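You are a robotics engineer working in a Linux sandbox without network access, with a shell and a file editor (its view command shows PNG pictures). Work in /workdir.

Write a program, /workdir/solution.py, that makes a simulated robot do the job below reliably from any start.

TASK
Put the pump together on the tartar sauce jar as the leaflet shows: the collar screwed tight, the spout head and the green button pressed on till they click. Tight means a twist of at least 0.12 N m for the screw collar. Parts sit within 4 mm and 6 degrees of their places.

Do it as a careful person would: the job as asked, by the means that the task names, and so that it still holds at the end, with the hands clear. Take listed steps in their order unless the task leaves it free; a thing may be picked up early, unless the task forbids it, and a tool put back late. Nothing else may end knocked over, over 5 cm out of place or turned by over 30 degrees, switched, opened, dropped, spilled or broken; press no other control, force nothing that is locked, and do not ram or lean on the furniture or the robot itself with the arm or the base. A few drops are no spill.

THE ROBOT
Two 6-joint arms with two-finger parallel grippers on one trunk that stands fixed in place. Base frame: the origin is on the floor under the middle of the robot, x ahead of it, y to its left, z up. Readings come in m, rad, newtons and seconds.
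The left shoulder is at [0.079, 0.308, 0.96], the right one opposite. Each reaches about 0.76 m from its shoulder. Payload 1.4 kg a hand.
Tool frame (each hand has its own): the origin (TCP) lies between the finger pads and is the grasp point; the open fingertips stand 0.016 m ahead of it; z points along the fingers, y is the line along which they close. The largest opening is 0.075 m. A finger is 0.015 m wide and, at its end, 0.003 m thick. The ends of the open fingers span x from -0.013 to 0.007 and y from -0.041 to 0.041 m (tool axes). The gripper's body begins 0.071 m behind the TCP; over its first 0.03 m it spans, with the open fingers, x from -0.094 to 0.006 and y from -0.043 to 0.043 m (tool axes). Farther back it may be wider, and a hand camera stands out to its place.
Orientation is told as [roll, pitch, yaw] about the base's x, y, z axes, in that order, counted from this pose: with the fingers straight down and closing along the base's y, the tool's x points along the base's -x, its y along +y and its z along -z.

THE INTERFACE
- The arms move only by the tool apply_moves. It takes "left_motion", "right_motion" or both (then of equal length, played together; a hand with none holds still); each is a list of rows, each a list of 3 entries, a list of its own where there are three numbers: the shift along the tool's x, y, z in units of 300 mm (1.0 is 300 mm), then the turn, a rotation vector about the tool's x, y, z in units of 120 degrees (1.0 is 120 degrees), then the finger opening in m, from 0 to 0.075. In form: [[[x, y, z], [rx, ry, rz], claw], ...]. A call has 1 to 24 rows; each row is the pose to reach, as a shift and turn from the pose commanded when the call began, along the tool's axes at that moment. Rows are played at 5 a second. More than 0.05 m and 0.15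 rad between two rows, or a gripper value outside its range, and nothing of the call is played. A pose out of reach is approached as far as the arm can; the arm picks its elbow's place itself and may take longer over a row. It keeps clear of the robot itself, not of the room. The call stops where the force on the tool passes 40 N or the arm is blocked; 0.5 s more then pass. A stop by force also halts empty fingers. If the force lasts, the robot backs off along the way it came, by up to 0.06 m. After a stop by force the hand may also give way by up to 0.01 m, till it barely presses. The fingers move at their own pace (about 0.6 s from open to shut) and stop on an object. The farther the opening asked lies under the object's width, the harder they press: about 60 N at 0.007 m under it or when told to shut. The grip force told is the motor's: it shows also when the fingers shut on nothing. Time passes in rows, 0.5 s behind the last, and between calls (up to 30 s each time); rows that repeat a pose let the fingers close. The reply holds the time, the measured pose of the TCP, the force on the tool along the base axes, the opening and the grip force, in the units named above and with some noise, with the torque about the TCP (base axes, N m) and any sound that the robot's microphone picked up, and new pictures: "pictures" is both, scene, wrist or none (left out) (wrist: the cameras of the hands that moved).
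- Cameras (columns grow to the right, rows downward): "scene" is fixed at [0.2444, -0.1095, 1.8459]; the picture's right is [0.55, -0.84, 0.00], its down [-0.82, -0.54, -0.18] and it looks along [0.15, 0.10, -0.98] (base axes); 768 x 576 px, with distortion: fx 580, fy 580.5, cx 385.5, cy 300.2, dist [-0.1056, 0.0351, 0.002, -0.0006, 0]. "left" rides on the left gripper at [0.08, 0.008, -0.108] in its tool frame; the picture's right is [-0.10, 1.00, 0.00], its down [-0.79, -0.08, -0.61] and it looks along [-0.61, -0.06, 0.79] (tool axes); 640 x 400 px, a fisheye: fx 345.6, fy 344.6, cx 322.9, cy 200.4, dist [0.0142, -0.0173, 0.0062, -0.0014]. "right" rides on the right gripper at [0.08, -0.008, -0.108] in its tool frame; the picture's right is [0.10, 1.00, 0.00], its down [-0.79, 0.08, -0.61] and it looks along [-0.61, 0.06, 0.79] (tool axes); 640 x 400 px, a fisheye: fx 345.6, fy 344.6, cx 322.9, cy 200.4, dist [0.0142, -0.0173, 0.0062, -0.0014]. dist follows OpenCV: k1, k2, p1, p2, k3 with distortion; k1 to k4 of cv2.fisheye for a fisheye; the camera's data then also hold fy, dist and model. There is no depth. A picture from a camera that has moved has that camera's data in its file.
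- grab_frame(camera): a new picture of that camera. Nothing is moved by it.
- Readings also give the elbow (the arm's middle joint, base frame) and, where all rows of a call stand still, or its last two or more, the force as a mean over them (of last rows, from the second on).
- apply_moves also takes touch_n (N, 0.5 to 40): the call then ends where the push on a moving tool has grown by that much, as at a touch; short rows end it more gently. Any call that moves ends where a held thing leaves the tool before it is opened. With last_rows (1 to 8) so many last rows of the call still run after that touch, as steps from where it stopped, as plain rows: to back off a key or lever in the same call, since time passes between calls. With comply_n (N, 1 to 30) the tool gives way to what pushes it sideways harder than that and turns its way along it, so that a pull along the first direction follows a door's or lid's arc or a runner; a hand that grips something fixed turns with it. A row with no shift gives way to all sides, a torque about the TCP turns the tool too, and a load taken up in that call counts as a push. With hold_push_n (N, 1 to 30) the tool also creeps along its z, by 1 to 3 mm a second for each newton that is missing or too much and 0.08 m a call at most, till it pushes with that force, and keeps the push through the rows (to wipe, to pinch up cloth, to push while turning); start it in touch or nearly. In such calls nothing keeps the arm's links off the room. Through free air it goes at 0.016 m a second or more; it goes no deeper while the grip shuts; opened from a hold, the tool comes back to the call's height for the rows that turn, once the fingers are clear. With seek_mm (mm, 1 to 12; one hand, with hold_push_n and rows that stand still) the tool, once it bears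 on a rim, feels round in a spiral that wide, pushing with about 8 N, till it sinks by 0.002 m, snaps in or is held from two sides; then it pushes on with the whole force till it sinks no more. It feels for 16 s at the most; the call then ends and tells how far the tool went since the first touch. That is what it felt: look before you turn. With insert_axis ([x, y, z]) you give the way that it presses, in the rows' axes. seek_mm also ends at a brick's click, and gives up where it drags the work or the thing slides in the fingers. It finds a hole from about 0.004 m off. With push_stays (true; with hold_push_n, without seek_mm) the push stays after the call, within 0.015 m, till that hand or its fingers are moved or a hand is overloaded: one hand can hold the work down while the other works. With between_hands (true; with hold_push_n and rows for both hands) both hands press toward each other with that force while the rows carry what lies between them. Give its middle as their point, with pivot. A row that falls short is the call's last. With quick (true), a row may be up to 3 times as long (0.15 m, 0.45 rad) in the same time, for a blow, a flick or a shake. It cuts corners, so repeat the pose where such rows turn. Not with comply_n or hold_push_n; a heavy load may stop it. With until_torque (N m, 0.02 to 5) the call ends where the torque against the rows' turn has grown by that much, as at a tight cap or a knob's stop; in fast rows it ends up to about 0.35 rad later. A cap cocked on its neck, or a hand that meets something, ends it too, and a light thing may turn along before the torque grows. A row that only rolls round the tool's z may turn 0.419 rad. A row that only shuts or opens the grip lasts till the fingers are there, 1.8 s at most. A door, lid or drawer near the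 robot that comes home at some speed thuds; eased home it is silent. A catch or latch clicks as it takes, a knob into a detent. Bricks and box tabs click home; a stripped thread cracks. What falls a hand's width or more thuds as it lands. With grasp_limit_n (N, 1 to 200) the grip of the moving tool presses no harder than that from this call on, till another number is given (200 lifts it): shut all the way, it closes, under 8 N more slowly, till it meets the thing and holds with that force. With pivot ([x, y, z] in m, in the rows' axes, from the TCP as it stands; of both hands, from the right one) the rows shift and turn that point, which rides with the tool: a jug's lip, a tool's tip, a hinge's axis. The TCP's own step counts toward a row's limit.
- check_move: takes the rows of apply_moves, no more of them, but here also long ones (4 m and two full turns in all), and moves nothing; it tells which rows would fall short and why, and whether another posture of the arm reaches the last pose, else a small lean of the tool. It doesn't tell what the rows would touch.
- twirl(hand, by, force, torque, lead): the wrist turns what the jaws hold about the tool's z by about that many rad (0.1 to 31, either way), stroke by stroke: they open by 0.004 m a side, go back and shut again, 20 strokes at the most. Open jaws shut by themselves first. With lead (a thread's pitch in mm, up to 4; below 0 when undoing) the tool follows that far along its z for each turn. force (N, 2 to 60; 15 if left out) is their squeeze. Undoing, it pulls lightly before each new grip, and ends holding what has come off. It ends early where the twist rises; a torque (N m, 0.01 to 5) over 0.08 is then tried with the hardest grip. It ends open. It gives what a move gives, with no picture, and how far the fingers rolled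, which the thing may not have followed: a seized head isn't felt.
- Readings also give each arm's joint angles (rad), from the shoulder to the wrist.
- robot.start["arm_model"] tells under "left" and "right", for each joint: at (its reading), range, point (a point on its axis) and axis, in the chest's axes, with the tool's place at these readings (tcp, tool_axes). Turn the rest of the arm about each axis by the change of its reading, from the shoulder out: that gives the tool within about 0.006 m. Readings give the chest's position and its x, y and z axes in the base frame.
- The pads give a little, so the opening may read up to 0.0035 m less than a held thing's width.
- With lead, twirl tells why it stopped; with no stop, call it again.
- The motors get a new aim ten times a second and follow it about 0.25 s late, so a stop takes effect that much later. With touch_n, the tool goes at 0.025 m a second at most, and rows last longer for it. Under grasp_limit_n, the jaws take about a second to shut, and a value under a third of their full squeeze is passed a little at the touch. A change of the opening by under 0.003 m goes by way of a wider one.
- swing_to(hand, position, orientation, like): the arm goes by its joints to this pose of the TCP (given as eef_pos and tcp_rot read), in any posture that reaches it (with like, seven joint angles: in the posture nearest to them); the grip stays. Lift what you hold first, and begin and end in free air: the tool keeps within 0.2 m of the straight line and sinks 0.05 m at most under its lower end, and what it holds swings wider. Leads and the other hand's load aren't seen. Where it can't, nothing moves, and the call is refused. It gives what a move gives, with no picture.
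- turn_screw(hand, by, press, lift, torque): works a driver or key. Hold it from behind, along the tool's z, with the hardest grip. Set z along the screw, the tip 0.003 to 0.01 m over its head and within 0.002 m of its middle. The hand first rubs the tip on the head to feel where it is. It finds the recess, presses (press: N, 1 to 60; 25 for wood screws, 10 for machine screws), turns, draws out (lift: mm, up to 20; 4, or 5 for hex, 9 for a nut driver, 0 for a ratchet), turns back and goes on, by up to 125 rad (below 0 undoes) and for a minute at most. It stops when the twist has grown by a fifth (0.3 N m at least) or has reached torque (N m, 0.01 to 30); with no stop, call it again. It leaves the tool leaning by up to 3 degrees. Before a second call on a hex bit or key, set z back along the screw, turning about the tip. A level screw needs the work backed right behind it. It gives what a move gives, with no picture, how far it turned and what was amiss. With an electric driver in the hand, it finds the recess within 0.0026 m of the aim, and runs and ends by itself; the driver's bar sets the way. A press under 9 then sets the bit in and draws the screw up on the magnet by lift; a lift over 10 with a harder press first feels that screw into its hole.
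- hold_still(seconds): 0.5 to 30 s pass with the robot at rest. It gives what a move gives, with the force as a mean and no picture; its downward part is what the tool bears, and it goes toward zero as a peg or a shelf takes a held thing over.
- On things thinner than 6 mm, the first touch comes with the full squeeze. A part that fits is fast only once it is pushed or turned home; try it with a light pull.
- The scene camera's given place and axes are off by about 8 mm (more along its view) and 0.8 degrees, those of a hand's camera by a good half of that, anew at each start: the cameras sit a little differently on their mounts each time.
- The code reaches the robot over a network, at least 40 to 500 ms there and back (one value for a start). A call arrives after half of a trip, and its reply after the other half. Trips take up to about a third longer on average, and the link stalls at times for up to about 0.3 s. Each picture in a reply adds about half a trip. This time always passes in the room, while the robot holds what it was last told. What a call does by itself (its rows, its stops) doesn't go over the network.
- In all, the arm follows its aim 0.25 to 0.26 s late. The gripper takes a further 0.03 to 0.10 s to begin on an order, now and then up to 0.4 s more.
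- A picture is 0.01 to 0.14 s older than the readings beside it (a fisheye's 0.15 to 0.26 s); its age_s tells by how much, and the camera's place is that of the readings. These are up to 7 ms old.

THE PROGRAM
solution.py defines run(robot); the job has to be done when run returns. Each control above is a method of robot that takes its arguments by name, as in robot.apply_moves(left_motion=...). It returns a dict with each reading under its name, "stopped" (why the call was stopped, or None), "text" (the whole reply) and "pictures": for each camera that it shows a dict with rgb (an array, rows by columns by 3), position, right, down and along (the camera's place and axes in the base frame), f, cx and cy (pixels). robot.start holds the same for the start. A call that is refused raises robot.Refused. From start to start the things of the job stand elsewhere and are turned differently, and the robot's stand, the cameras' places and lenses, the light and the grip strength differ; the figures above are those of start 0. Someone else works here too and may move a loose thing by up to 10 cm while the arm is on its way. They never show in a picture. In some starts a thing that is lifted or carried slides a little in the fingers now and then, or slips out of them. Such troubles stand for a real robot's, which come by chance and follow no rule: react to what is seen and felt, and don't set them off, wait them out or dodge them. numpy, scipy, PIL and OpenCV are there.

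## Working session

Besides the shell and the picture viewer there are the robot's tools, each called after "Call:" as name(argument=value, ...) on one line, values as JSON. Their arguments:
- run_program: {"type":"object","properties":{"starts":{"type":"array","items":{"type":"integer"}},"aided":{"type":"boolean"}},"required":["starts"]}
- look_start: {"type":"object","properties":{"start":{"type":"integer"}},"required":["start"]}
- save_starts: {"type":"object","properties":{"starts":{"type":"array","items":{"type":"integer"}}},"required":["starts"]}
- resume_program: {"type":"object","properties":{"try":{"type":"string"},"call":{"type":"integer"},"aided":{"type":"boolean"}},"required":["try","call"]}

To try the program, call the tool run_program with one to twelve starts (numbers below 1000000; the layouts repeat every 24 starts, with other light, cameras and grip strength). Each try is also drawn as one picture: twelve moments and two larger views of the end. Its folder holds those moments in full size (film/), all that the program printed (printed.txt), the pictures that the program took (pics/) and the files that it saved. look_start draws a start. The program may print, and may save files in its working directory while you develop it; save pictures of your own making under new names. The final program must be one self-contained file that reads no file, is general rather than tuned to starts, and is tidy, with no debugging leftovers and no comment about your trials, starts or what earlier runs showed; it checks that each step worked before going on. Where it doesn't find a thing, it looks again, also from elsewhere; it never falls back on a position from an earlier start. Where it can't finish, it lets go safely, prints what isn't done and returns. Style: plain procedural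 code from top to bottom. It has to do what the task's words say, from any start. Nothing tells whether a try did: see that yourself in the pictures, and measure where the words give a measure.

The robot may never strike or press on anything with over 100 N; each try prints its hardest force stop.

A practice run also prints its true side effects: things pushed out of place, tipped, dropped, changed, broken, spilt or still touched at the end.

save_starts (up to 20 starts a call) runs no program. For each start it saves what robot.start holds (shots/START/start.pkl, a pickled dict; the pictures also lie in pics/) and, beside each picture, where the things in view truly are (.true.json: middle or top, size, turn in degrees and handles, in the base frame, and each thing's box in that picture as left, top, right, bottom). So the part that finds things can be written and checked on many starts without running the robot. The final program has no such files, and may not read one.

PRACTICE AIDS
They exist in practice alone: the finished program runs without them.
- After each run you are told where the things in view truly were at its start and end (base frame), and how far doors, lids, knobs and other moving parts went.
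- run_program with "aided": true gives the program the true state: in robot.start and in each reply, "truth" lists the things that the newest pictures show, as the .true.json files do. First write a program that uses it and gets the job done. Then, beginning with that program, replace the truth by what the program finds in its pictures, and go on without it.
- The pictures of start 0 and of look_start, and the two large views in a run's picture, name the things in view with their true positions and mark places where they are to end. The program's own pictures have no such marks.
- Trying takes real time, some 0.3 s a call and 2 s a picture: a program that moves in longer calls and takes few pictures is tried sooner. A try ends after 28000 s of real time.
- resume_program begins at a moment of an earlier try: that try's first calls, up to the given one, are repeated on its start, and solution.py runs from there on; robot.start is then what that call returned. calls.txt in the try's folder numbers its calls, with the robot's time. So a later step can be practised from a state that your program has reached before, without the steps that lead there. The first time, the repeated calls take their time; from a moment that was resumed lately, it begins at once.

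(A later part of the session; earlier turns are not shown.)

```bash
cd /workdir; cut -c1-260 runs/016_start4/notes.txt | grep -v "nudge" | head -230
```

```text
fingers left [-1.28 -2.45 -2.48 -0.98  0.33 -2.51] px 0.1046
fingers right [ 0.86  1.25  0.14 -2.78 12.06 -0.9 ] px 0.172
find pump board [(np.float32(0.66), np.float64(0.14), 0), (np.float32(0.5), np.float64(0.09), 0), (np.float32(0.48), np.float64(0.07), 0), (np.float32(0.66), np.float64(0.16), 0), (np.float32(0.5), np.float64(0.1), 0), (np.float32(0.48), np.float64(0.04), 0)] 
find spout board [(np.float32(0.36), np.float64(0.18), 0), (np.float32(0.28), np.float64(0.11), 0), (np.float32(0.26), np.float64(0.06), 0), (np.float32(0.36), np.float64(0.2), 0), (np.float32(0.28), np.float64(0.1), 0), (np.float32(0.26), np.float64(0.09), 0)
find jar [(np.float32(1.29), np.float64(0.41), 0)] [418.01 130.76 740.89]
find lid [(np.float32(0.97), np.float64(0.41), 0)] [612.14 353.85 748.31]
find ring [(np.float32(0.5), np.float64(0.56), 0), (np.float32(0.39), np.float64(0.57), 0)] [ 466.33 -193.46  748.25]
find ring [(np.float32(0.39), np.float64(0.57), 0), (np.float32(0.3), np.float64(0.21), 100)] [ 554.52 -157.    747.91]
find button [(np.float32(0.28), np.float64(0.57), 0)] [468.57 -35.24 747.95]
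find spout [(np.float32(0.63), np.float64(0.48), 1)] [ 332.87 -120.96  741.77]
find spring [(np.float32(0.41), np.float64(0.42), 0)] [485.16 440.57 748.21]
find barrel [(np.float32(1.13), np.float64(0.36), 0)] [469.02 369.07 748.07]
find plunger [(0.4, np.float64(0.06), 0), (np.float32(0.29), np.float64(0.02), 0)] [425.58 299.02 747.71]
find collar [(np.float32(1.15), np.float64(0.58), 14)] [ 589.52 -231.94  745.96]
find ball [(np.float32(0.41), np.float32(0.29), 0), (np.float32(0.3), np.float32(0.21), 0)] [344.05 315.39 740.08]
CHECKPOINT survey call 12 t 35.4 cpu 55.1705
jar goal [0.42 0.13 0.74] from [0.42 0.13 0.74] 0.7994 0.3959 0.56
CHECKPOINT jar call 12 t 35.4 cpu 55.7664
grip lid [1.41  inf] [300.  23.]
FETCH lid 1.4144 left shift inf
travel left 0 spare 0.002 ends [35.   24.34] rows 9
  look left 0 ties 31 [ 0.86 -0.99  1.13 -2.85 -4.76 -0.53] t 69.1
sight lid left score 0.5137 123 moved [ 2.   -0.44 -0.01  0.58 -0.93 -4.95] view [-0.2   0.33  0.9   0.61 -0.25  0.98] [('spout board', 0.34, 13)]
   truth [('lid', [0.625, 0.344, 0.765], [0.748, 0.783], 0, -12.0)]
  settled 3 [0.48 1.16 1.98 5.07 7.54 9.41]
reached lid [-0.56 -1.07 -1.01 -5.07 -7.54 -9.41] F [ 5.   0.  -1.3]
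gripped lid 0.0424 [-0.43 -1.18 -0.76 -3.93 -7.23 -8.21] F [ 6.9  0.6 -0.7]
CHECKPOINT lid_taken call 21 t 81.0 cpu 56.8823
travel left 7 spare 0.002 ends [11.61 21.75] rows 19
watch right 1.0 0.2 0.28 2.6991
travel right 0 spare 0.01 ends [35. 35.] rows 17
  look left 1 ties 21 [-0.57  0.91 -0.93  6.02 -0.19 -2.03] t 91.4
  look right 2 ties 0 [-0.58  0.74 -0.27 -0.12  0.38 -0.54] t 91.4
measure lid 0.36/273 [-1.41  2.03 -3.06  8.94 -0.23 43.66] jar 0.43/107 [-0.04 -0.03 -0.24 -0.21  0.   -1.44] left 0.00/0 [ 0.01  0.06  1.18 -1.19 -0.72  0.33] right 0.00/0 [-0.46 -3.68 -1.51  6.35 -2.43 -6.04]
   truth [('jar', [0.427, 0.124, 0.802], [0.74, 0.865], 0, 19.0), ('lid', [0.42, 0.129, 0.887], [0.867, 0.908], 2, -68.0), ('barrel', [0.481, 0.361, 0.815], [0.748, 0.882], 0, 126.0), ('plunger', [0.575, -0.06, 0.801], [0.748, 0.853], 0, -90.0)]
line up lid 0 [  7.51  -6.36  -1.74 -31.36 -42.25 -51.31] height 7.3107
  settled 4 [  0.09   0.01   0.85 -17.84 -14.24  -0.92]
  look left 3 ties 25 [-0.09 -0.23 -0.82  4.41  0.58  0.94] t 97.5
  look right 4 ties 0 [ 0.02  0.11 -0.16 -0.21  0.19  0.37] t 97.5
measure lid 0.38/273 [-0.51  0.55 -0.84  2.05  0.76  2.79] jar 0.43/127 [ 0.11 -0.09 -0.01  0.07  0.04 -0.15] left 0.00/0 [-0.5   0.37  0.34 -0.56  0.43 -0.05] right 0.00/0 [ 0.27  0.32 -0.21 -6.72 -5.77  1.95]
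   truth [('jar', [0.427, 0.124, 0.802], [0.74, 0.865], 0, 19.0), ('lid', [0.427, 0.123, 0.885], [0.866, 0.904], 1, -71.0), ('barrel', [0.481, 0.361, 0.815], [0.748, 0.882], 0, 126.0), ('plunger', [0.575, -0.06, 0.801], [0.748, 0.853], 0, -90.0)]
line up lid 1 [  0.38  -0.48   0.05 -17.88 -10.69  -3.85] height 3.7894
dipped lid [-0.38  0.04 -5.53 18.67 16.18  2.65] F [-2.7  1.   1.7]
CHECKPOINT lid_entered call 30 t 100.2 cpu 59.5095
  look left 5 ties 62 [ 0.44 -0.25 -0.21 -0.48 -1.82  1.04] t 105.2
  look right 6 ties 0 [ 0.28 -0.03  0.05 -0.06 -0.04  0.07] t 105.2
measure lid 0.38/255 [  0.92   0.43  -0.62 -28.62  -7.32  -6.59] jar 0.52/73 [ 0.    0.04  0.1  -0.05  0.34  0.18] left 0.00/0 [-0.29 -0.23 -0.28  0.22  0.15 -0.34] right 0.00/0 [-0.63  0.66 -1.3  -4.19 -8.35  0.19]
   truth [('jar', [0.427, 0.124, 0.802], [0.74, 0.865], 0, 19.0), ('lid', [0.427, 0.123, 0.875], [0.858, 0.893], 0, -71.0), ('barrel', [0.481, 0.361, 0.815], [0.748, 0.882], 0, 126.0), ('plunger', [0.575, -0.06, 0.801], [0.748, 0.853], 0, -90.0)]
SEAT lid 0.377 [ 0.45  0.92  0.99 -9.9   8.83 -4.27] height 118.4876
CHECKPOINT lid_done call 33 t 105.2 cpu 60.8477
grip barrel [0.3 inf] [45. 23.]
FETCH barrel 0.3024 left shift inf
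travel left 0 spare 0.01 ends [35. 35.] rows 16
  look left 7 ties 21 [ 0.73 -1.04  0.88 -5.57 -6.61 -2.27] t 112.3
sight barrel left score 0.4485 98 moved [-0.18 -0.33  0.01  1.33  0.87  0.  ] view [-0.91  0.5   0.27 -0.2  -0.7   2.81] [('spout board', 0.26, 21), ('spring', 0.49, 49)]
   truth [('barrel', [0.481, 0.361, 0.815], [0.748, 0.882], 0, 126.0)]
  settled 1 [ 0.53  1.13 -1.19  4.78 15.66 -0.92]
reached barrel [ -0.66  -1.1    2.15  -4.78 -15.66   0.92] F [-1.1  0.3  1.1]
gripped barrel 0.03 [-0.93 -1.63 -1.03 -7.87 -8.42 -2.33] F [-0.5  0.2  2.1]
CHECKPOINT barrel_taken call 40 t 122.4 cpu 62.3332
travel left 5 spare 0.002 ends [35.   26.78] rows 14
watch right 1.6 0.35 0.28 2.8408
travel right 0 spare 0.01 ends [35. 35.] rows 8
  look left 8 ties 51 [-0.77  0.81  0.08 -1.03  0.15 -0.62] t 129.8
  look right 9 ties 0 [-0.32  0.14  0.03  0.    0.02 -0.22] t 129.8
measure barrel 0.28/215 [  0.09   2.46  -1.09  16.92 -11.68   0.27] jar 0.49/29 [ 0.23  0.42  0.03 -0.03  0.   -1.62] lid 0.36/171 [-0.15 -0.26  0.07  0.57 -0.44  2.11] left 0.00/0 [ 0.05 -0.32 -0.26 -0.95  1.54 -0.2 ] right 0.00/0 [ -0.65   1.42   0.69 -10.72
   truth [('jar', [0.427, 0.124, 0.802], [0.74, 0.865], 0, 19.0), ('lid', [0.427, 0.123, 0.875], [0.858, 0.893], 0, -71.0), ('barrel', [0.429, 0.123, 0.976], [0.908, 1.043], 1, 86.0), ('plunger', [0.575, -0.06, 0.801], [0.748, 0.853], 0, -90.0)]
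line up barrel 0 [ -2.37  -1.84 -10.02 -27.62  -4.11  -0.08] height 15.6104
  settled 2 [ -0.44  -0.64   1.52  -7.53   0.93 -31.88]
  look left 10 ties 58 [ 0.36  0.34  0.11  2.42 -2.52  2.03] t 135.3
  look right 11 ties 0 [ 0.12  0.06  0.01  0.02 -0.04  0.08] t 135.3
measure barrel 0.27/219 [-0.42  0.49 -0.13  0.19  8.02  0.08] jar 0.50/29 [ 0.06  0.02  0.   -0.01  0.01 -0.06] lid 0.33/167 [-0.03  0.04  0.01  0.06 -0.01  0.08] left 0.00/0 [-0.11 -0.29 -0.29 -0.85  0.91 -0.38] right 0.00/0 [-0.07 -0.09  0.46 -2.26 -1.25  0.
   truth [('jar', [0.427, 0.124, 0.802], [0.74, 0.865], 0, 19.0), ('lid', [0.427, 0.123, 0.875], [0.858, 0.893], 0, -71.0), ('barrel', [0.427, 0.124, 0.965], [0.897, 1.032], 1, 88.0), ('plunger', [0.575, -0.06, 0.801], [0.748, 0.853], 0, -90.0)]
line up barrel 1 [-0.18 -1.25  0.07 -5.41 -2.67 -0.04] height 4.5011
dipped barrel [ -1.07   1.67 -12.57  17.93  27.81  -0.59] F [-0.7  0.4  0.3]
CHECKPOINT barrel_entered call 48 t 138.2 cpu 65.0523
lowered barrel [  1.99   0.1    8.21   1.67 -12.32   0.16] F [-0.4  0.3  2.3]
touched barrel [ 0.79  0.37  2.63  6.61 -4.48 -0.47] F [-2.2  1.2  3.4]
  look left 12 ties 54 [-0.36  0.22  0.46  1.24  0.85 -2.33] t 149.7
  look right 13 ties 0 [-0.19 -0.11  0.01  0.06 -0.01 -0.44] t 149.7
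measure barrel 0.35/164 [ -0.14  -0.14  -0.27 -10.45   1.96   0.  ] jar 0.46/27 [ 0.57  0.29  0.02 -0.01  0.07 -1.36] lid 0.42/194 [-0.74  0.08  0.13  1.    0.14 -0.45] left 0.00/0 [ 0.11 -0.34 -0.38 -1.21 -0.08 -0.07] right 0.00/0 [ 0.98  1.83  0.66 -4.81  6.
   truth [('jar', [0.427, 0.124, 0.802], [0.74, 0.865], 0, 19.0), ('lid', [0.425, 0.124, 0.875], [0.858, 0.893], 0, -71.0), ('barrel', [0.426, 0.124, 0.842], [0.775, 0.909], 0, 85.0), ('plunger', [0.575, -0.06, 0.801], [0.748, 0.853], 0, -90.0)]
SEAT barrel 0.3453 [ 1.39  0.14  2.36 -3.84 -2.52 -0.  ] height 34.3602
CHECKPOINT barrel_done call 53 t 149.7 cpu 66.2878
grip ball [0.66  inf] [60.  8.]
FETCH ball 0.6606 left shift inf
travel left 4 spare 0.0076 ends [21.63 35.  ] rows 17
  look left 14 ties 0 [0. 0. 0. 0. 0. 0.] t 156.8
sight ball left score 0.268 20 moved [ 0.46 -0.68  0.    0.02  0.02 -0.  ] view [-0.07  0.78 -0.78 -3.05 -7.78  8.7 ] [('spout board', 0.26, 90), ('jar', 0.38, 31)]
   truth [('ball', [0.355, 0.31, 0.747], [0.736, 0.758], 146, 106.0)]
  settled 0 [ 1.34  0.39 -2.8   3.29  5.93 -2.31]
reached ball [-3.67 -0.69 -1.19 -2.93  5.13  0.48] F [-0.9  1.2  4.5]
gripped ball 0.0126 [-1.69 -1.23 -1.32 -3.38 -3.12  0.82] F [0.  0.9 5.1]
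CHECKPOINT ball_taken call 60 t 166.3 cpu 67.7057
travel right 0 spare 0.01 ends [35. 35.] rows 22
travel left 2 spare 0.0002 ends [35.   21.65] rows 32
watch right 0.6 0.2 0.28 4.2585
travel right 4 spare 0.0035 ends [35. 35.] rows 29
  look left 15 ties 97 [ 0.16  1.26 -0.3   5.51 -0.28  0.12] t 188.4
  look right 16 ties 0 [-0.1   0.3  -0.13 -0.13  0.14  0.35] t 188.4
measure ball 0.15/26 [0. 0. 0. 0. 0. 0.] jar 0.47/34 [ 0.53 -0.05 -0.03  0.16  0.13 -1.57] lid 0.43/214 [ 0.22  0.22 -0.02  0.85 -0.56 -2.66] barrel 0.34/164 [-0.08  0.2   0.14 -1.36  0.09  0.  ] left 0.00/0 [-0.13 -0.45 -0.15 -0.96  0.6   0.28] right 0.00/0 [
   truth [('jar', [0.427, 0.124, 0.802], [0.74, 0.865], 0, 19.0), ('lid', [0.425, 0.124, 0.875], [0.858, 0.893], 0, -71.0), ('barrel', [0.426, 0.124, 0.842], [0.775, 0.909], 0, 85.0), ('ball', [0.427, 0.125, 0.938], [0.927, 0.949], 145, -39.0), ('plunger', [0.
line up ball 0 [ -1.19  -2.27 -18.69  -9.79  -0.23  -0.03] height 24.238
  settled 1 [ -0.05   0.92  -0.07   5.47   4.24 -17.14]
  look left 17 ties 86 [ 0.    0.17 -0.06  0.66 -0.87  1.45] t 193.4
  look right 18 ties 0 [ 0.03  0.01  0.   -0.03  0.    0.18] t 193.4
measure ball 0.13/25 [0. 0. 0. 0. 0. 0.] jar 0.37/43 [ 0.05 -0.08 -0.02  0.03 -0.   -0.06] lid 0.41/214 [ 0.1   0.04  0.01  0.01  0.04 -0.13] barrel 0.30/150 [-0.03  0.01  0.01 -0.01 -0.22  0.  ] left 0.00/0 [-0.13  0.02  0.22 -0.27  0.27 -0.08] right 0.00/0 [
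   truth [('jar', [0.427, 0.124, 0.802], [0.74, 0.865], 0, 19.0), ('lid', [0.425, 0.124, 0.875], [0.858, 0.893], 0, -71.0), ('barrel', [0.426, 0.124, 0.842], [0.775, 0.909], 0, 85.0), ('ball', [0.426, 0.123, 0.918], [0.907, 0.929], 146, -38.0), ('plunger', [0.
line up ball 1 [0.13 0.62 0.03 6.14 5.67 0.07] height 4.1947
CHECKPOINT ball_entered call 69 t 193.4 cpu 70.7051
HEARD 195.7 ['heard: thud']
  look left 19 ties 105 [ 0.54 -0.85  0.1   1.3  -1.84 -1.92] t 199.1
  look right 20 ties 0 [ 0.1   0.01 -0.03  0.    0.01 -0.27] t 199.1
   truth []
CHECKPOINT ball_done call 72 t 199.1 cpu 71.9614
grip spring [0.9 inf] [120.  16.]
FETCH spring 0.9041 left shift inf
travel left 0 spare 0.01 ends [34.41 35.  ] rows 26
  look left 21 ties 0 [0. 0. 0. 0. 0. 0.] t 208.8
sight spring left score 0.4987 48 moved [ 1.93  0.21  0.01  0.09 -0.11  0.  ] view [ 0.08 -0.15  1.85 -5.83 -7.81  2.8 ] [('spout board', 0.23, 44)]
   truth [('spring', [0.499, 0.432, 0.783], [0.748, 0.818], 0, -157.0)]
  settled 1 [ 0.21 -0.52 -0.12  1.31  2.09 -0.52]
reached spring [-0.23  0.54  1.12 -1.31 -2.09  0.52] F [0.6 0.  0.9]
gripped spring 0.0212 [-1.73  1.2  -0.44 -2.89 -0.75  3.85] F [-0.8  0.8  2.4]
CHECKPOINT spring_taken call 80 t 218.9 cpu 73.4218
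travel right 0 spare 0.01 ends [35. 35.] rows 25
travel left 3 spare 0.002 ends [35.   22.72] rows 16
watch right 1.6 0.2 0.24 2.7362
travel right 0 spare 0.0081 ends [35.  33.1] rows 23
  look left 22 ties 40 [-0.16  0.02 -0.1  -0.23  1.39  1.63] t 236.5
  look right 23 ties 0 [ 0.01  0.03 -0.01 -0.   -0.    0.19] t 236.5
measure spring 0.35/85 [  1.52   0.53  -0.64   0.29 -12.26  -0.22] jar 0.37/19 [-0.06 -0.1  -0.1   0.09 -0.01 -0.79] lid 0.40/200 [-0.4   0.06  0.02 -0.77 -0.7   2.29] barrel 0.31/161 [-0.09 -0.12  0.3   2.4  -0.24 -0.  ] left 0.00/0 [ 0.41  0.06 -0.08  0.05  
   truth [('jar', [0.427, 0.124, 0.802], [0.74, 0.865], 0, 19.0), ('lid', [0.425, 0.124, 0.875], [0.858, 0.893], 0, -71.0), ('barrel', [0.426, 0.124, 0.842], [0.775, 0.909], 0, 85.0), ('spring', [0.424, 0.123, 0.965], [0.93, 1.001], 1, 154.0), ('plunger', [0.5
line up spring 0 [  0.66  -0.13 -15.93 -15.98   3.36  -0.03] height 21.4782
  settled 5 [-0.54  0.18 -0.91 -4.23 10.26 -0.17]
  look left 24 ties 42 [-0.3   0.04  0.05 -1.81  1.43 -0.02] t 246.2
  look right 25 ties 0 [-0.04  0.02 -0.    0.    0.01  0.07] t 246.2
measure spring 0.34/85 [-1.59 -0.55  0.58  1.64  0.34  0.03] jar 0.34/19 [ 0.02 -0.01 -0.01  0.01  0.   -0.08] lid 0.38/202 [ 0.01 -0.01  0.03 -0.05 -0.04  0.44] barrel 0.27/158 [-0.03  0.03 -0.01 -0.16 -0.25 -0.  ] left 0.00/0 [ 0.17 -0.03 -0.06 -0.1   0.01 -
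   truth [('jar', [0.427, 0.124, 0.802], [0.74, 0.865], 0, 19.0), ('lid', [0.425, 0.124, 0.875], [0.858, 0.893], 0, -71.0), ('barrel', [0.426, 0.124, 0.842], [0.775, 0.909], 0, 85.0), ('spring', [0.425, 0.123, 0.95], [0.915, 0.986], 1, 154.0), ('plunger', [0.5
line up spring 1 [ 1.18  0.68 -1.62 -5.8   9.86 -0.03] height 7.1511
  settled 1 [  0.33  -0.44   1.4   -9.94   5.47 -20.44]
  look left 26 ties 42 [-0.01  0.68  0.06  1.46 -2.23  1.43] t 250.4
  look right 27 ties 0 [ 0.01  0.07  0.02  0.   -0.02 -0.08] t 250.4
measure spring 0.34/84 [  1.78   1.03   0.66   8.26 -27.27  -0.26] jar 0.35/19 [-0.02 -0.   -0.    0.   -0.   -0.02] lid 0.38/200 [-0.02 -0.02  0.02 -0.   -0.06 -0.18] barrel 0.27/158 [-0.02  0.02 -0.01 -0.16 -0.14  0.  ] left 0.00/0 [ 0.31 -0.16 -0.06 -0.33 -
   truth [('jar', [0.427, 0.124, 0.802], [0.74, 0.865], 0, 19.0), ('lid', [0.425, 0.124, 0.875], [0.858, 0.893], 0, -71.0), ('barrel', [0.426, 0.124, 0.842], [0.775, 0.909], 0, 85.0), ('spring', [0.426, 0.124, 0.948], [0.912, 0.983], 1, 155.0), ('plunger', [0.
line up spring 2 [ -1.69  -1.18   0.02 -16.27  36.45   0.23] height 4.7603
  settled 2 [  0.15   0.09   0.89 -11.1   26.11  21.31]
  look left 28 ties 40 [-0.26  0.02 -0.16 -0.35  1.95 -1.3 ] t 255.7
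  look right 29 ties 0 [-0.05  0.03 -0.02 -0.01  0.04 -0.05] t 255.7
measure spring 0.31/84 [-0.33 -0.3  -0.44  4.38 -8.1   0.21] jar 0.33/19 [-0.01 -0.   -0.    0.   -0.   -0.05] lid 0.42/204 [-0.01  0.04  0.03 -0.01 -0.04  0.33] barrel 0.27/155 [ 0.01  0.   -0.01 -0.01  0.03 -0.  ] left 0.00/0 [ 0.07 -0.17 -0.07 -0.58  0.16 -
   truth [('jar', [0.427, 0.124, 0.802], [0.74, 0.865], 0, 19.0), ('lid', [0.425, 0.124, 0.875], [0.858, 0.893], 0, -71.0), ('barrel', [0.426, 0.124, 0.842], [0.775, 0.909], 0, 85.0), ('spring', [0.425, 0.123, 0.947], [0.911, 0.982], 1, 154.0), ('plunger', [0.
line up spring 3 [  0.21   0.66   0.09 -11.36  38.     0.23] height 3.4255
  settled 3 [  0.28  -0.13   0.17 -14.53  38.38  -2.31]
  look left 30 ties 34 [ 0.02  0.48  0.21  1.02 -1.62  1.53] t 261.5
  look right 31 ties 0 [ 0.02  0.03  0.02  0.01 -0.03 -0.  ] t 261.5
measure spring 0.31/84 [ 0.39  0.46 -0.   -1.65  5.45 -0.09] jar 0.35/18 [ 0.01  0.   -0.    0.   -0.   -0.06] lid 0.41/203 [-0.02  0.02  0.04 -0.02 -0.03 -0.08] barrel 0.28/155 [-0.03  0.01 -0.02 -0.08 -0.23 -0.  ] left 0.00/0 [ 0.26 -0.28 -0.2  -0.68 -0.06 -
   truth [('jar', [0.427, 0.124, 0.802], [0.74, 0.865], 0, 19.0), ('lid', [0.425, 0.124, 0.875], [0.858, 0.893], 0, -71.0), ('barrel', [0.426, 0.124, 0.842], [0.775, 0.909], 0, 85.0), ('spring', [0.425, 0.124, 0.946], [0.911, 0.982], 1, 154.0), ('plunger', [0.
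line up spring 4 [ -0.28  -0.6    0.15 -12.95  32.91   0.2 ] height 3.3629
dipped spring [ -0.65   1.03 -11.38  24.34  -9.56   3.25] F [-2.6  0.8 -0.2]
CHECKPOINT spring_entered call 102 t 265.4 cpu 83.8805
lowered spring [-0.14 -0.96  5.37  4.7  -5.07 -2.54] F [ 0.3 -0.4  1.3]
touched spring [-0.14 -0.96  5.37  4.7  -5.07 -2.54] F [ 0.3 -0.4  1.3]
  look left 32 ties 47 [-0.19  0.55  0.07  2.07 -0.22  2.35] t 272.8
  look right 33 ties 0 [-0.    0.05  0.    0.01 -0.01  0.07] t 272.8
   truth [('spring', [0.426, 0.123, 0.83], [0.795, 0.865], 0, 148.0)]
CHECKPOINT spring_done call 106 t 272.8 cpu 85.5915
watch left -1.0 0.9 0.26 -1.8745
travel left 0 spare 0.0086 ends [17.44 35.  ] rows 14
  look left 34 ties 59 [-0.12  0.23  0.06 -0.36 -2.68  0.76] t 279.4
watch left 0.8 0.9 0.26 -1.8518
travel left 0 spare 0.0018 ends [35.   16.78] rows 18
  look left 35 ties 31 [ 0.24  0.33  0.37 -1.33 -2.19  2.51] t 285.9
travel left 0 spare 0.0062 ends [17.54 35.  ] rows 13
watch right 0.8 0.7 0.36 0.976
travel right 0 spare 0.01 ends [35. 35.] rows 12
  look right 36 ties 19 [ 0.01 -1.14  0.26 -3.45 -0.79 -2.8 ] t 294.5
watch right 0.8 0.7 0.36 1.7674
travel right 0 spare 0.01 ends [35. 35.] rows 30
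find plunger [(0.4, np.float64(0.04), 0)] [421.83 295.07 747.71]
watch left -1.4 0.7 0.36 -0.081
travel left 0 spare 0.01 ends [35. 35.] rows 28
  look left 37 ties 60 [ 0.96  0.5  -1.26 10.5  -2.29  3.01] t 314.9
watch left -0.8 0.7 0.36 1.2418
travel left 0 spare 0.01 ends [35. 35.] rows 7
  look left 38 ties 73 [-0.23  1.1  -1.46 10.28 -0.35 -0.37] t 319.0
travel left 0 spare 0.01 ends [35. 35.] rows 31
watch right -0.8 0.9 0.26 -1.8549
travel right 0 spare 0.01 ends [35. 35.] rows 13
  look right 39 ties 64 [-0.18 -0.93 -0.14  5.39 -8.2  -2.92] t 332.4
watch right 1.0 0.9 0.26 -1.877
travel right 0 spare 0.01 ends [35. 35.] rows 18
  look right 40 ties 62 [ 1.16  0.01  0.44 -2.68 -1.98  2.47] t 338.6
travel right 0 spare 0.01 ends [35. 35.] rows 13
find plunger [(0.4, np.float64(0.04), 0), (np.float32(0.3), np.float64(0.06), 94), (np.float32(0.3), np.float64(0.04), 92), (np.float32(0.3), np.float64(0.02), 0)] [422.12 295.02 747.69]
watch left -1.6 0.9 0.26 -1.8685
travel left 2 spare 0.002 ends [35.   19.85] rows 24
  look left 41 ties 73 [-0.61 -0.52 -1.14  5.53 -2.63 -0.75] t 355.3
watch left 0.2 0.9 0.26 -1.875
travel left 1 spare 0.01 ends [17.7 35. ] rows 21
  look left 42 ties 46 [ 0.16  0.64 -0.32  7.28  1.36  5.42] t 362.2
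travel left 3 spare 0.01 ends [35. 35.] rows 27
watch right -0.2 0.9 0.26 -1.8753
travel right 0 spare 0.002 ends [35.   23.31] rows 23
  look right 43 ties 37 [ 0.2  -1.09 -0.33 -0.85 -0.54  0.62] t 376.9
watch right 1.6 0.9 0.26 -1.8696
travel right 0 spare 0.0012 ends [24.7 35. ] rows 18
  look right 44 ties 32 [ 0.93 -1.29 -0.6  -5.48 -4.23  1.5 ] t 383.4
travel right 0 spare 0.01 ends [35. 35.] rows 21
find plunger [(0.4, np.float64(0.04), 0), (np.float32(0.33), np.float64(0.02), 0), (np.float32(0.33), np.float64(0.03), 92), (np.float32(0.32), np.float64(0.06), 86)] [422.8  295.86 747.72]
watch left -1.0 0.7 0.26 -1.5398
travel left 0 spare 0.01 ends [35. 35.] rows 18
  look left 45 ties 80 [-0.28 -0.25  0.24 -0.05 -2.05  0.21] t 399.6
watch left 0.4 0.7 0.26 -1.5119
travel left 0 spare 0.0067 ends [35. 35.] rows 15
  look left 46 ties 65 [-0.68  0.33  0.68  0.1  -1.41  1.36] t 405.1
travel left 0 spare 0.01 ends [35. 35.] rows 22
find plunger [(0.4, np.float64(0.04), 0), (np.float32(0.35), np.float64(0.03), 0), (np.float32(0.35), np.float64(0.05), 98), (np.float32(0.35), np.float64(0.06), 85)] [422.8  295.86 747.72]
watch right -0.4 0.7 0.26 -1.5099
travel right 0 spare 0.01 ends [35. 35.] rows 21
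  look right 47 ties 71 [-0.4   0.22  0.72 -0.11 -0.2   2.99] t 422.7
watch right 1.0 0.7 0.26 -1.5432
travel right 0 spare 0.01 ends [35. 35.] rows 15
  look right 48 ties 27 [ 0.13  0.44  0.34  0.35 -1.39  0.74] t 428.4
travel right 0 spare 0.01 ends [35. 35.] rows 18
find plunger [(0.4, np.float64(0.04), 0), (np.float32(0.37), np.float64(0.02), 0), (np.float32(0.36), np.float64(0.07), 85), (np.float32(0.36), np.float64(0.03), 106)] [ 251.79 -338.1   748.95]
watch left -0.4 0.9 0.26 -1.8588
travel left 0 spare 0.01 ends [35. 35.] rows 8
  look left 49 ties 0 [0. 0. 0. 0. 0. 0.] t 443.5
watch left 1.2 0.9 0.26 -1.8652
travel left 0 spare 0.01 ends [35. 35.] rows 16
```

```bash
cd /workdir; cat src/45_find.py; for s in 5 10 26 13; do echo == $s; grep -E "^find|^fingers" runs/016_start$s/notes.txt | head -16 | sed -e 's/np.float[0-9]*//g' | cut -c1-250; done; grep -E "^find .* board" runs/016_start4/notes.txt | sed -e 's/np.float[0-9]*//g'
```

```text
# ---------------------------------------------------------------- finding things

CELL = .004
LEVELS = np.array([.004, .009, .017, .026, .045, .065, .09, .118])
GRID = np.stack(np.meshgrid(np.arange(.244, .8, CELL), np.arange(-.6, .6, CELL), TABLE, indexing="ij"), -1)[:, :, 0]
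# How things look beside the table's wood: lightness, blueness, greenness and fine detail, and how much each varies.
COLOURS = {"wood": ((0, .01, 0, -4.9), (.2, .07, .025, .5)), "board": ((-.19, .58, -.08, -5.1), (.15, .04, .025, .45)),
           "jar": ((-.3, .4, -.04, -4.4), (.45, .1, .04, .8)), "lid": ((-.12, .48, -.07, -5), (.2, .05, .025, .55)),
           "barrel": ((-.03, .34, -.05, -5.1), (.2, .09, .025, .45)), "ball": ((-.16, .34, -.06, -2.95), (.18, .13, .03, .45)),
           "spring": ((-.18, .33, -.06, -2.7), (.2, .18, .03, .4)), "plunger": ((-.45, .32, -.06, -4.6), (.13, .1, .03, .55)),
           "collar": ((-1.08, .49, -.08, -3.9), (.28, .08, .04, 1)), "ring": ((-.6, 1.38, -.12, -2.6), (.35, .22, .06, .8)),
           "spout": ((.18, .44, -.06, -4.1), (.25, .07, .025, .65)), "button": ((-.46, .63, .45, -4.1), (.22, .15, .13, .9)),
           "leaflet": ((.1, .44, -.06, -4), (.4, .08, .03, 1.2))}
# The parts of each shape whose upper rims are looked for as well.
RIMS = {"jar": (1,), "lid": (0, 1), "barrel": (1, 2), "collar": (0,)}
UNROUND = ("jar", "lid", "spout", "pump board", "spout board")
LEAST_SCORE = .14


def colour_picture(view):
    """The view in the terms of COLOURS."""
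    if "colours" not in view:
        logs = np.log(cv2.GaussianBlur(view["rgb"].astype(np.float32), (0, 0), .8) + 8)
        table = GRID[::4, ::4].reshape(-1, 3)
        pixels = project(view, table)
        seen = sample(logs, pixels)
        wood = (sample(view["free"], pixels) > 0) & (seen[:, 0] - seen[:, 2] > .2) & ((table - view["pose"][0]) @ view["pose"][1][:, 2] > 0)
        logs -= np.median(seen[wood], 0) if wood.sum() > 10 else (5.1, 4.9, 4.6)
        light = logs.mean(-1)
        detail = np.log(cv2.GaussianBlur(np.abs(light - cv2.medianBlur(light, 5)), (0, 0), 1.5) + .004)
        view["colours"] = np.dstack([light, logs[..., 2] - logs[..., 0], logs[..., 1] - (logs[..., 0] + logs[..., 2]) / 2, detail]).astype(np.float32)
    return view["colours"]


def likeness(colours, name):
    mean, spread = np.float32(COLOURS[name])
    off = (colours - mean) / spread
    return (1 + np.einsum("ij,ij->i", off, off) / 8) ** -6 / spread.prod()


def floor_height(things, points):
    """The height of the table under points, or of the board that lies there, or of the lid on the jar."""
    flat, boards = points * [1, 1, 0] + UP * TABLE, [thing for thing in things if "board" in thing["kind"]]
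    lids = [thing for thing in things if thing["kind"] == "lid" and thing.get("seated")]
    return TABLE + .008 * (distance(boards, flat + UP * .002, within=.01) < 0) + .1275 * (distance(lids, flat + UP * .126, within=.01) < 0)


def carve(views, floor, names, levels=LEVELS):
    """For each of the named colours, how much each cell over the floor shows it in all the views."""
    cells = (floor + levels[:, None, None, None] * UP).reshape(-1, 3).astype(np.float32)
    sums, counts = np.full((len(names), len(cells)), np.log(.1), np.float32), np.ones(len(cells), np.float32)
    for view in views:
        pose = tuple(part.astype(np.float32) for part in view["pose"])
        near = np.flatnonzero(((cells - pose[0]) @ pose[1][:, 2] > .08) & ((view["name"] == "scene") | (norm(cells - pose[0]) < .6)))
        pixels = project(view, cells[near], pose)
        shown = sample(view["free"], pixels) > 0
        near, colours = near[shown], sample(colour_picture(view), pixels[shown])
        wood, board = likeness(colours, "wood") * 3 + 10, likeness(colours, "board")
        for row, name in zip(sums, names):
            own = likeness(colours, name)
            row[near] += np.log(own / (own + wood + board * (name != "board")) + .04)
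        counts[near] += 1
    return dict(zip(names, np.exp(sums / counts).reshape((len(names), len(levels)) + floor.shape[:2])))


def level_edges(views, cells):
    """The edges that all views agree on at the height of the cells, as directions of twice their angle."""
    sums, counts = np.zeros(cells.shape[:2] + (2,), np.float32), np.full(cells.shape[:2] + (1,), 1.5, np.float32)
    for view in views:
        pixels = project(view, cells).astype(np.float32)
        shown = (sample(view["free"], pixels) > 0) & (unit(view["pose"][0] - cells)[..., 2] > .25) & ((cells - view["pose"][0]) @ view["pose"][1][:, 2] > .08)
        shown = cv2.erode(np.uint8(shown), np.ones((3, 3), np.uint8))[..., None]
        fine = cv2.remap(colour_picture(view), cv2.resize(pixels, None, fx=3, fy=3), None, cv2.INTER_LINEAR)[..., :2]
        x, y = (cv2.Sobel(fine, -1, k, 1 - k, scale=1 / 4) for k in (0, 1))
        turned = np.dstack([(x * x - y * y).sum(-1), 2 * (x * y).sum(-1)]) / ((x * x + y * y).sum(-1, keepdims=True) + .005)
        sums += cv2.resize(turned, cells.shape[1::-1], interpolation=cv2.INTER_AREA) * shown
        counts += shown
    return sums / counts


def rim_score(part, pose, field):
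    """How well the upper rim of a thing's part lies on the edges, with the thing over each cell."""
    on_top = part["points"][:, 2] > part["high"] - .0001
    cells, twice = part["points"][on_top] @ pose[1].T / CELL, 2 * np.arctan2(*(part["along"][on_top] @ pose[1].T).T[1::-1])
    ticks = np.arange(-20, 21)
    marks = np.maximum(1 - np.abs(ticks - cells[:, :2, None]), 0)
    kernels = np.einsum("pi,pj,pk->kij", marks[:, 0], marks[:, 1], -heading(twice)[:, :2] / len(twice))
    return sum(cv2.filter2D(field[..., k], -1, kernels[k], borderType=cv2.BORDER_CONSTANT) for k in (0, 1))


def find_leaflet(white):
    """The leaflet that stands behind the work, if its foot shows in a carved level, and the cells that it hides."""
    labels = cv2.connectedComponents(cv2.morphologyEx(np.uint8(cv2.blur(white, (3, 3)) > .25), cv2.MORPH_OPEN, np.ones((3, 9), np.uint8)))[1]
    mask = (labels == np.bincount(labels[-2], labels[-2] > 0).argmax()) & (labels > 0)
    columns, behind = np.flatnonzero(mask.any(0)), cv2.dilate(np.uint8(mask), np.ones((7, 9), np.uint8)) > 0
    if not 40 < len(columns) < 160:
        return [], behind
    x, y, _ = GRID[mask.argmax(0)[columns], columns].T
    slopes = np.linspace(-.25, .25, 21)
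    fronts = np.median(x - slopes[:, None] * (y - y.mean()), 1)
    best = (np.abs(x - slopes[:, None] * (y - y.mean()) - fronts[:, None]) < CELL).sum(1).argmax()
    return [dict(kind="leaflet", pose=(np.array([fronts[best], y.mean(), TABLE]), turn(-slopes[best] * UP)))], behind


def attitudes(kind):
    """The ways in which a thing may rest, as poses over a point of the floor."""
    yaws = {"jar": (10, 90), "lid": (10, 90), "spout": (12, 360), "pump board": (6, 180), "spout board": (6, 180)}.get(kind, (1, 1))
    poses = [(np.zeros(3), turn(UP * np.radians(yaw))) for yaw in range(0, yaws[1], yaws[0])]
    leans = {"barrel": (.6, 1.52), "spring": (np.pi / 2,), "plunger": (1.63,), "ring": (np.pi / 2,)}.get(kind, ())
    for lean in leans:
        for yaw in range(0, 180 if lean == np.pi / 2 else 360, 15):
            axes = turn(UP * np.radians(yaw)) @ turn([0, lean, 0])
            poses.append((UP * SHAPES[kind][0]["radius"] * np.sin(lean) - axes[:, 2] * [1, 1, 0] * SHAPES[kind][0]["high"] / 2, axes))
    return poses


def guesses(kind, views, volume, floor, things):
    """The likeliest places of a thing in a carved volume, each with its "colour" score."""
    half = int(max(norm(part["middle"]) + part["size"] for part in SHAPES[kind]) / CELL) + 4
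    around = np.stack(np.meshgrid(LEVELS[:len(volume)], *[np.arange(-half, half + 1) * CELL] * 2, indexing="ij"), -1)[..., [1, 2, 0]]
    cells = floor + LEVELS[:len(volume), None, None, None] * UP
    found, volume = [], volume * (distance(things, cells, within=.01) > .003)
    rims = [(SHAPES[kind][k], level_edges(views, floor + UP * SHAPES[kind][k]["high"])) for k in RIMS.get(kind, ())]
    for position, axes in attitudes(kind):
        far = distance([dict(kind=kind, pose=(position, axes))], around, within=.02)
        inside = far < 0
        beside = (far > .004) & (far < .009) & inside.any((1, 2), keepdims=True) & ~inside.any(0)
        kernel = np.float32(inside / inside.sum() - .7 * beside / beside.sum())
        score = sum(cv2.filter2D(level, -1, weights, borderType=cv2.BORDER_CONSTANT) for level, weights in zip(volume, kernel) if weights.any())
        if axes[2, 2] < .99:
            score = score * (.6 if kind == "ring" else .9)
        elif rims:
            score = score + sum(rim_score(part, (position, axes), field) for part, field in rims) * 2 / len(rims)
        peaks = np.argwhere((score == cv2.dilate(score, np.ones((7, 7)))) & (score > .03))
        for i, k in peaks[np.argsort(-score[tuple(peaks.T)])[:12]]:
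            found.append(dict(kind=kind, pose=(floor[i, k] + position, axes), colour=score[i, k]))
    if kind == "plunger":
        found += [dict(kind=kind, pose=compose(thing["pose"], (np.array([.08, .065, .008]), np.eye(3))), colour=.4) for thing in things if thing["kind"] == "spout board"]
    kept = []
    for guess in sorted(found, key=lambda guess: -guess["colour"]):
        middle, up = middle_of(guess), guess["pose"][1][:, 2]
        twins = [norm(middle_of(other) - middle) < .025 and abs(other["pose"][1][:, 2] @ up) > .9 for other in kept]
        if len(kept) < 4 and not any(twins) and distance(things, middle + UP * .012) > -.001:
            kept.append(guess)
    return kept


def best_views(views, thing, things, count=7):
    """The views that show most of a thing, taken in turn from the different cameras."""
    ranked = {}
    for view in views:
        points = edges(thing, view["pose"][0])[0][::3]
        share = in_sight(view, points, placed(thing_solids(things) + view["solids"]))[1].mean()
        if share > .15:
            ranked.setdefault(view["name"], []).append((-share * view["f"] / norm(middle_of(thing) - view["pose"][0]), view))
    ranked = [(worth / (1 + k), view) for own in ranked.values() for k, (worth, view) in enumerate(sorted(own, key=lambda pair: pair[0]))]
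    return [view for _, view in sorted(ranked, key=lambda pair: pair[0])[:count]]


def tipped(guess, downhill, lean):
    """The guess leaning that way from a board's edge, with its lowest point on the table."""
    tip = turn(np.cross(UP, downhill) * lean)
    pose = middle_of(guess) + tip @ (guess["pose"][0] - middle_of(guess)), tip @ guess["pose"][1]
    return dict(guess, pose=raised(pose, TABLE - edges(dict(guess, pose=pose), UP * 9)[0][:, 2].min()))


def refine(guess, views, things):
    """The guess fitted to the views: as it is, or else tilted, as on the edge of a board."""
    kind, views, guess = guess["kind"], best_views(views, guess, things), dict(guess, score=0.0)
    size, twist, upright = SHAPES[kind][0]["size"], .06 * (kind in UNROUND), lean_of(guess["pose"][1]) < .1
    if not views:
        return guess
    if kind == "ball":
        fit([guess], [freedom(.001, .001, .0003, 0, 0, 0)], views, things)
        return dict(guess, score=guess["colour"] * .7)
    spokes, tries = heading(np.arange(24) * np.pi / 12), []
    low = floor_height(things, middle_of(guess) + spokes * size) < TABLE + .004
    if upright and 0 < low.mean() < 1 and kind not in ("jar", "pump board", "spout board"):
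        tries = [tipped(guess, unit(spokes[low].mean(0)), np.arcsin(min(.008 / size / share, .7))) for share in (.9, 1.25, 1.7)]
    if upright:
        fit([guess], [freedom(.003, .003, .0004, .003, .03 * (kind == "spout") + .003, twist, axes=guess["pose"][1])], views, things, .007)
    else:
        tries = [dict(guess)]
    for tilted in tries:
        lean, about = min(.0015 / size, .08) + .05 * (not upright), middle_of(tilted) - tilted["pose"][0]
        fit([tilted], [freedom(.003, .003, .0015, lean, lean, twist if upright else .1, about=about)], views, things, .008)
    return max([guess] + tries, key=lambda found: found["score"] + .02 * (found is guess))


def tidy_axes(thing):
    """Turns a round thing's own axes about its axis till their y is level, and takes the end of a lying spring
    that is nearer to the robot for its top."""
    (position, axes), kind = thing["pose"], thing["kind"]
    if kind in ("spring", "ring") and axes[2, 2] < .5 and axes[:2, 2] @ (position[:2] - [.06, np.copysign(.3, position[1])]) > 0:
        position, axes = 2 * middle_of(thing) - position, axes * [1, -1, -1]
    if kind not in UNROUND:
        thing["pose"] = position, turn(UP * np.arctan2(axes[1, 2], axes[0, 2])) @ turn([0, lean_of(axes) * (lean_of(axes) > .03), 0])


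def find(world, kinds, views, height=None):
    """Adds a thing of each of the kinds to the known things, on the floor or at a height. Returns the kinds that didn't show."""
    things, missing = world["things"], []
    floor = GRID + UP * height if height else GRID * [1, 1, 0] + UP * floor_height(things, GRID)[..., None]
    volumes = carve(views, floor, list({kind.split()[-1] for kind in kinds}), LEVELS[1:2] if "board" in kinds[0] else LEVELS)
    for kind in kinds:
        volume = volumes[kind.split()[-1]] * ~world["behind"]
        tries = guesses(kind, views, volume, floor, things)
        if "board" in kind:
            tries += [dict(guess, pose=(guess["pose"][0], guess["pose"][1] * [-1, -1, 1])) for guess in tries]
        tries = [refine(guess, views, things) for guess in tries if guess["colour"] > .7 * tries[0]["colour"]]
        best = max(tries, key=lambda guess: guess["score"] + guess["colour"] / 2, default=None)
        note("find", kind, [(round(t["colour"], 2), round(t["score"], 2), round(np.degrees(lean_of(t["pose"][1])))) for t in tries], best and best["pose"][0] * 1e3)  #DBG
        if best and best["score"] > LEAST_SCORE:
            tidy_axes(best)
            things.append(best)
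        else:
            missing.append(kind)
    return missing


def survey(world, views):
    """Finds the leaflet, the boards, the jar and the parts in the views of the look round."""
    world["things"], world["behind"] = find_leaflet(carve(views, GRID, ["leaflet"], LEVELS[:1])["leaflet"][0])
    find(world, ["pump board", "spout board"], views)
    find(world, ["jar", "lid", "ring", "ring", "button", "spout", "spring", "barrel", "plunger", "collar", "ball"], views)


def read_label(world, views):
    """Adds what the views tell of how much print there is on each of the jar's four sides."""
    jar = named(world, "jar")
    across, height = np.meshgrid(np.arange(-.036, .037, .001), np.arange(.04, .086, .001))
    for side, seen in enumerate(jar.setdefault("print", [[], [], [], []])):
        axes = jar["pose"][1] @ turn(UP * side * np.pi / 2)
        points = jar["pose"][0] + np.stack([across, 0 * across - .053, height], -1) @ axes.T
        for view in views:
            line = view["pose"][0] - points.mean((0, 1))
            sharpness = unit(line) @ -axes[:, 1] * view["f"] / norm(line)
            shown = in_sight(view, points[::3, ::3].reshape(-1, 3), placed(thing_solids(lying(world)) + view["solids"]))[1]
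            if sharpness > 300 and shown.mean() > .5:
                grey = np.log(sample(view["rgb"], project(view, points)).mean(-1) + 15)
                marks = np.abs(cv2.GaussianBlur(grey, (0, 0), 1) - cv2.GaussianBlur(grey, (0, 0), 3))
                seen.append(np.median(marks[::3, ::3].ravel()[shown]))

== 5
fingers left [ 7.78  2.84 -1.13 -0.87  2.04  3.04] px 0.1376
fingers right [-3.45  2.82 -1.34 -4.2  -3.41  0.43] px 0.1142
find pump board [((0.64), (0.15), 0), ((0.56), (0.18), 0), ((0.47), (0.08), 0), ((0.47), (0.07), 0), ((0.64), (0.15), 0), ((0.56), (0.47), 0), ((0.47), (0.08), 0), ((0.47), (0.09), 0)] [555.91 343.09 739.46]
find spout board [((0.64), (0.33), 0), ((0.47), (0.13), 0), ((0.47), (0.11), 0), ((0.64), (0.21), 0), ((0.47), (0.11), 0), ((0.47), (0.09), 0)] [ 488.28 -139.47  739.66]
find jar [((1.37), (0.45), 0)] [442.63  68.4  740.86]
find lid [((1.03), (0.47), 0)] [574.77 303.35 748.51]
find ring [((0.39), (0.63), 0), ((0.38), (0.54), 36)] [335.34  43.09 740.21]
find ring [((0.38), (0.54), 36)] [628.07 -43.   746.88]
find button [((0.46), (0.61), 19)] [ 430.9  -251.96  746.53]
find spout [((0.46), (0.53), 1)] [ 482.37 -193.26  749.19]
find spring [((0.49), (0.53), 0)] [620.94 111.55 740.  ]
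find barrel [((1.01), (0.41), 0)] [359.59 400.19 740.82]
find plunger [(0.4, (0.5), 0), ((0.3), (0.05), 0)] [571.06 -77.51 747.55]
find collar [((1.12), (0.68), 13)] [ 635.3  -107.79  744.9 ]
find ball [((0.49), (0.35), 0)] [527.37 419.93 747.96]
== 10
fingers left [ 1.2  -1.72 -5.32  0.41 -2.    2.05] px 0.1248
fingers right [-2.27 -1.54  5.38  5.39 -1.73  1.52] px 0.1151
find pump board [((0.67), (0.15), 1), ((0.52), (0.44), 0), ((0.51), (0.08), 0), ((0.51), (0.1), 0), ((0.67), (0.16), 0), ((0.52), (0.16), 0), ((0.51), (0.07), 0), ((0.51), (0.07), 0)] [433.74 293.69 739.5 ]
find spout board [((0.67), (0.4), 0), ((0.51), (0.08), 0), ((0.51), (0.14), 0), ((0.5), (0.07), 0), ((0.67), (0.22), 1), ((0.51), (0.09), 0), ((0.51), (0.14), 0), ((0.5), (0.09), 0)] [ 441.   -171.15  740.08]
find jar [((1.39), (0.43), 0)] [438.89 100.68 740.65]
find lid [((1.09), (0.44), 6)] [597.41 223.71 745.98]
find ring [((0.41), (0.61), 0), ((0.4), (0.59), 0)] [292.85 -22.7  740.15]
find ring [((0.4), (0.59), 0)] [272.09  65.28 740.13]
find button [((0.14), (0.64), 0)] [444.75 -16.25 740.2 ]
find spout [((0.54), (0.45), 5)] [ 294.   -204.43  742.34]
find spring [((0.61), (0.47), 0)] [366.33 -12.93 740.31]
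find barrel [((1.08), (0.37), 0)] [306.83 469.95 741.28]
find plunger [(0.4, (0.5), 0)] [ 516.48 -101.95  747.36]
find collar [((1.09), (0.57), 11)] [ 405.23 -296.54  746.2 ]
find ball [((0.59), (0.41), 0)] [331.26  98.31 739.89]
== 26
fingers left [ 7.14  0.81 -6.6   1.75 -2.38  1.18] px 0.1344
fingers right [ 1.54 -1.33 -8.36 -4.77 -0.45 -1.17] px 0.1205
find pump board [((0.63), (0.15), 0), ((0.58), (0.44), 0), ((0.48), (0.11), 0), ((0.46), (0.09), 0), ((0.63), (0.17), 0), ((0.58), (0.17), 0), ((0.48), (0.11), 0), ((0.46), (0.1), 0)] [444.04 282.6  739.29]
find spout board [((0.63), (0.38), 0), ((0.48), (0.1), 0), ((0.45), (0.12), 0), ((0.45), (0.05), 0), ((0.63), (0.24), 0), ((0.48), (0.1), 0), ((0.45), (0.14), 0), ((0.45), (0.07), 0)] [ 442.35 -170.51  739.84]
find jar [((1.34), (0.44), 0)] [523.93  39.02 740.36]
find lid [((1.04), (0.5), 0)] [558.08 256.79 747.71]
find ring [((0.45), (0.61), 0), ((0.36), (0.58), 0)] [ 317.57 -113.74  748.19]
find ring [((0.36), (0.58), 0)] [ 420.72 -330.12  740.03]
find button [((0.47), (0.61), 0)] [ 274.98 -249.88  740.8 ]
find spout [((0.47), (0.48), 1)] [315.68 -17.87 741.58]
find spring [((0.51), (0.43), 0)] [310.96 273.54 748.07]
find barrel [((1.37), (0.39), 0)] [478.88 481.7  740.46]
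find plunger [(0.4, (0.48), 0)] [ 520.75 -104.93  747.63]
find collar [((1.47), (0.63), 0)] [ 433.52 -116.73  748.27]
find ball [((0.49), (0.34), 0)] [559.7  139.02 740.1 ]
find jar [((1.01), (0.44), 0)] [441.28  67.97 740.83]
== 13
fingers left [-3.06  0.95  0.43 -1.39  0.93 -1.8 ] px 0.1543
fingers right [ 2.5   1.19 -2.78  3.28  8.32 -8.82] px 0.0993
find pump board [((0.69), (0.16), 0), ((0.59), (0.17), 0), ((0.54), (0.1), 0), ((0.54), (0.11), 0), ((0.69), (0.15), 0), ((0.59), (0.42), 0), ((0.54), (0.08), 0), ((0.54), (0.08), 0)] [513.59 259.46 739.04]
find spout board [((0.69), (0.4), 1), ((0.54), (0.11), 0), ((0.54), (0.11), 0), ((0.51), (0.11), 0), ((0.69), (0.24), 1), ((0.54), (0.13), 0), ((0.54), (0.12), 0), ((0.51), (0.12), 0)] [ 490.17 -227.93  739.1 ]
find jar [((1.11), (0.43), 0)] [568.99   1.65 739.81]
find lid [((0.95), (0.38), 0)] [560.68 218.09 748.04]
find ring [((0.44), (0.48), 0), ((0.43), (0.54), 0)] [ 537.81 -383.78  739.7 ]
find ring [((0.44), (0.48), 0)] [ 681.77 -189.13  739.  ]
find button [((0.46), (0.58), 0)] [336.27  -0.57 740.13]
find spout [((0.52), (0.45), 0)] [ 418.68 -366.08  741.44]
find spring [((0.52), (0.41), 0)] [432.35 229.94 748.22]
find barrel [((1.17), (0.42), 0)] [373.52  75.08 739.45]
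find plunger [(0.4, (0.42), 0), ((0.36), (0.02), 0)] [ 569.94 -163.48  746.12]
find collar [((1.11), (0.56), 10)] [ 353.53 -100.08  744.07]
find ball [((0.46), (0.32), 0)] [434.5  -33.34 739.77]
find pump board [((0.66), (0.14), 0), ((0.5), (0.09), 0), ((0.48), (0.07), 0), ((0.66), (0.16), 0), ((0.5), (0.1), 0), ((0.48), (0.04), 0)] [ 489.93 -117.4   739.21]
find spout board [((0.36), (0.18), 0), ((0.28), (0.11), 0), ((0.26), (0.06), 0), ((0.36), (0.2), 0), ((0.28), (0.1), 0), ((0.26), (0.09), 0)] [501.96 359.69 739.4 ]
```

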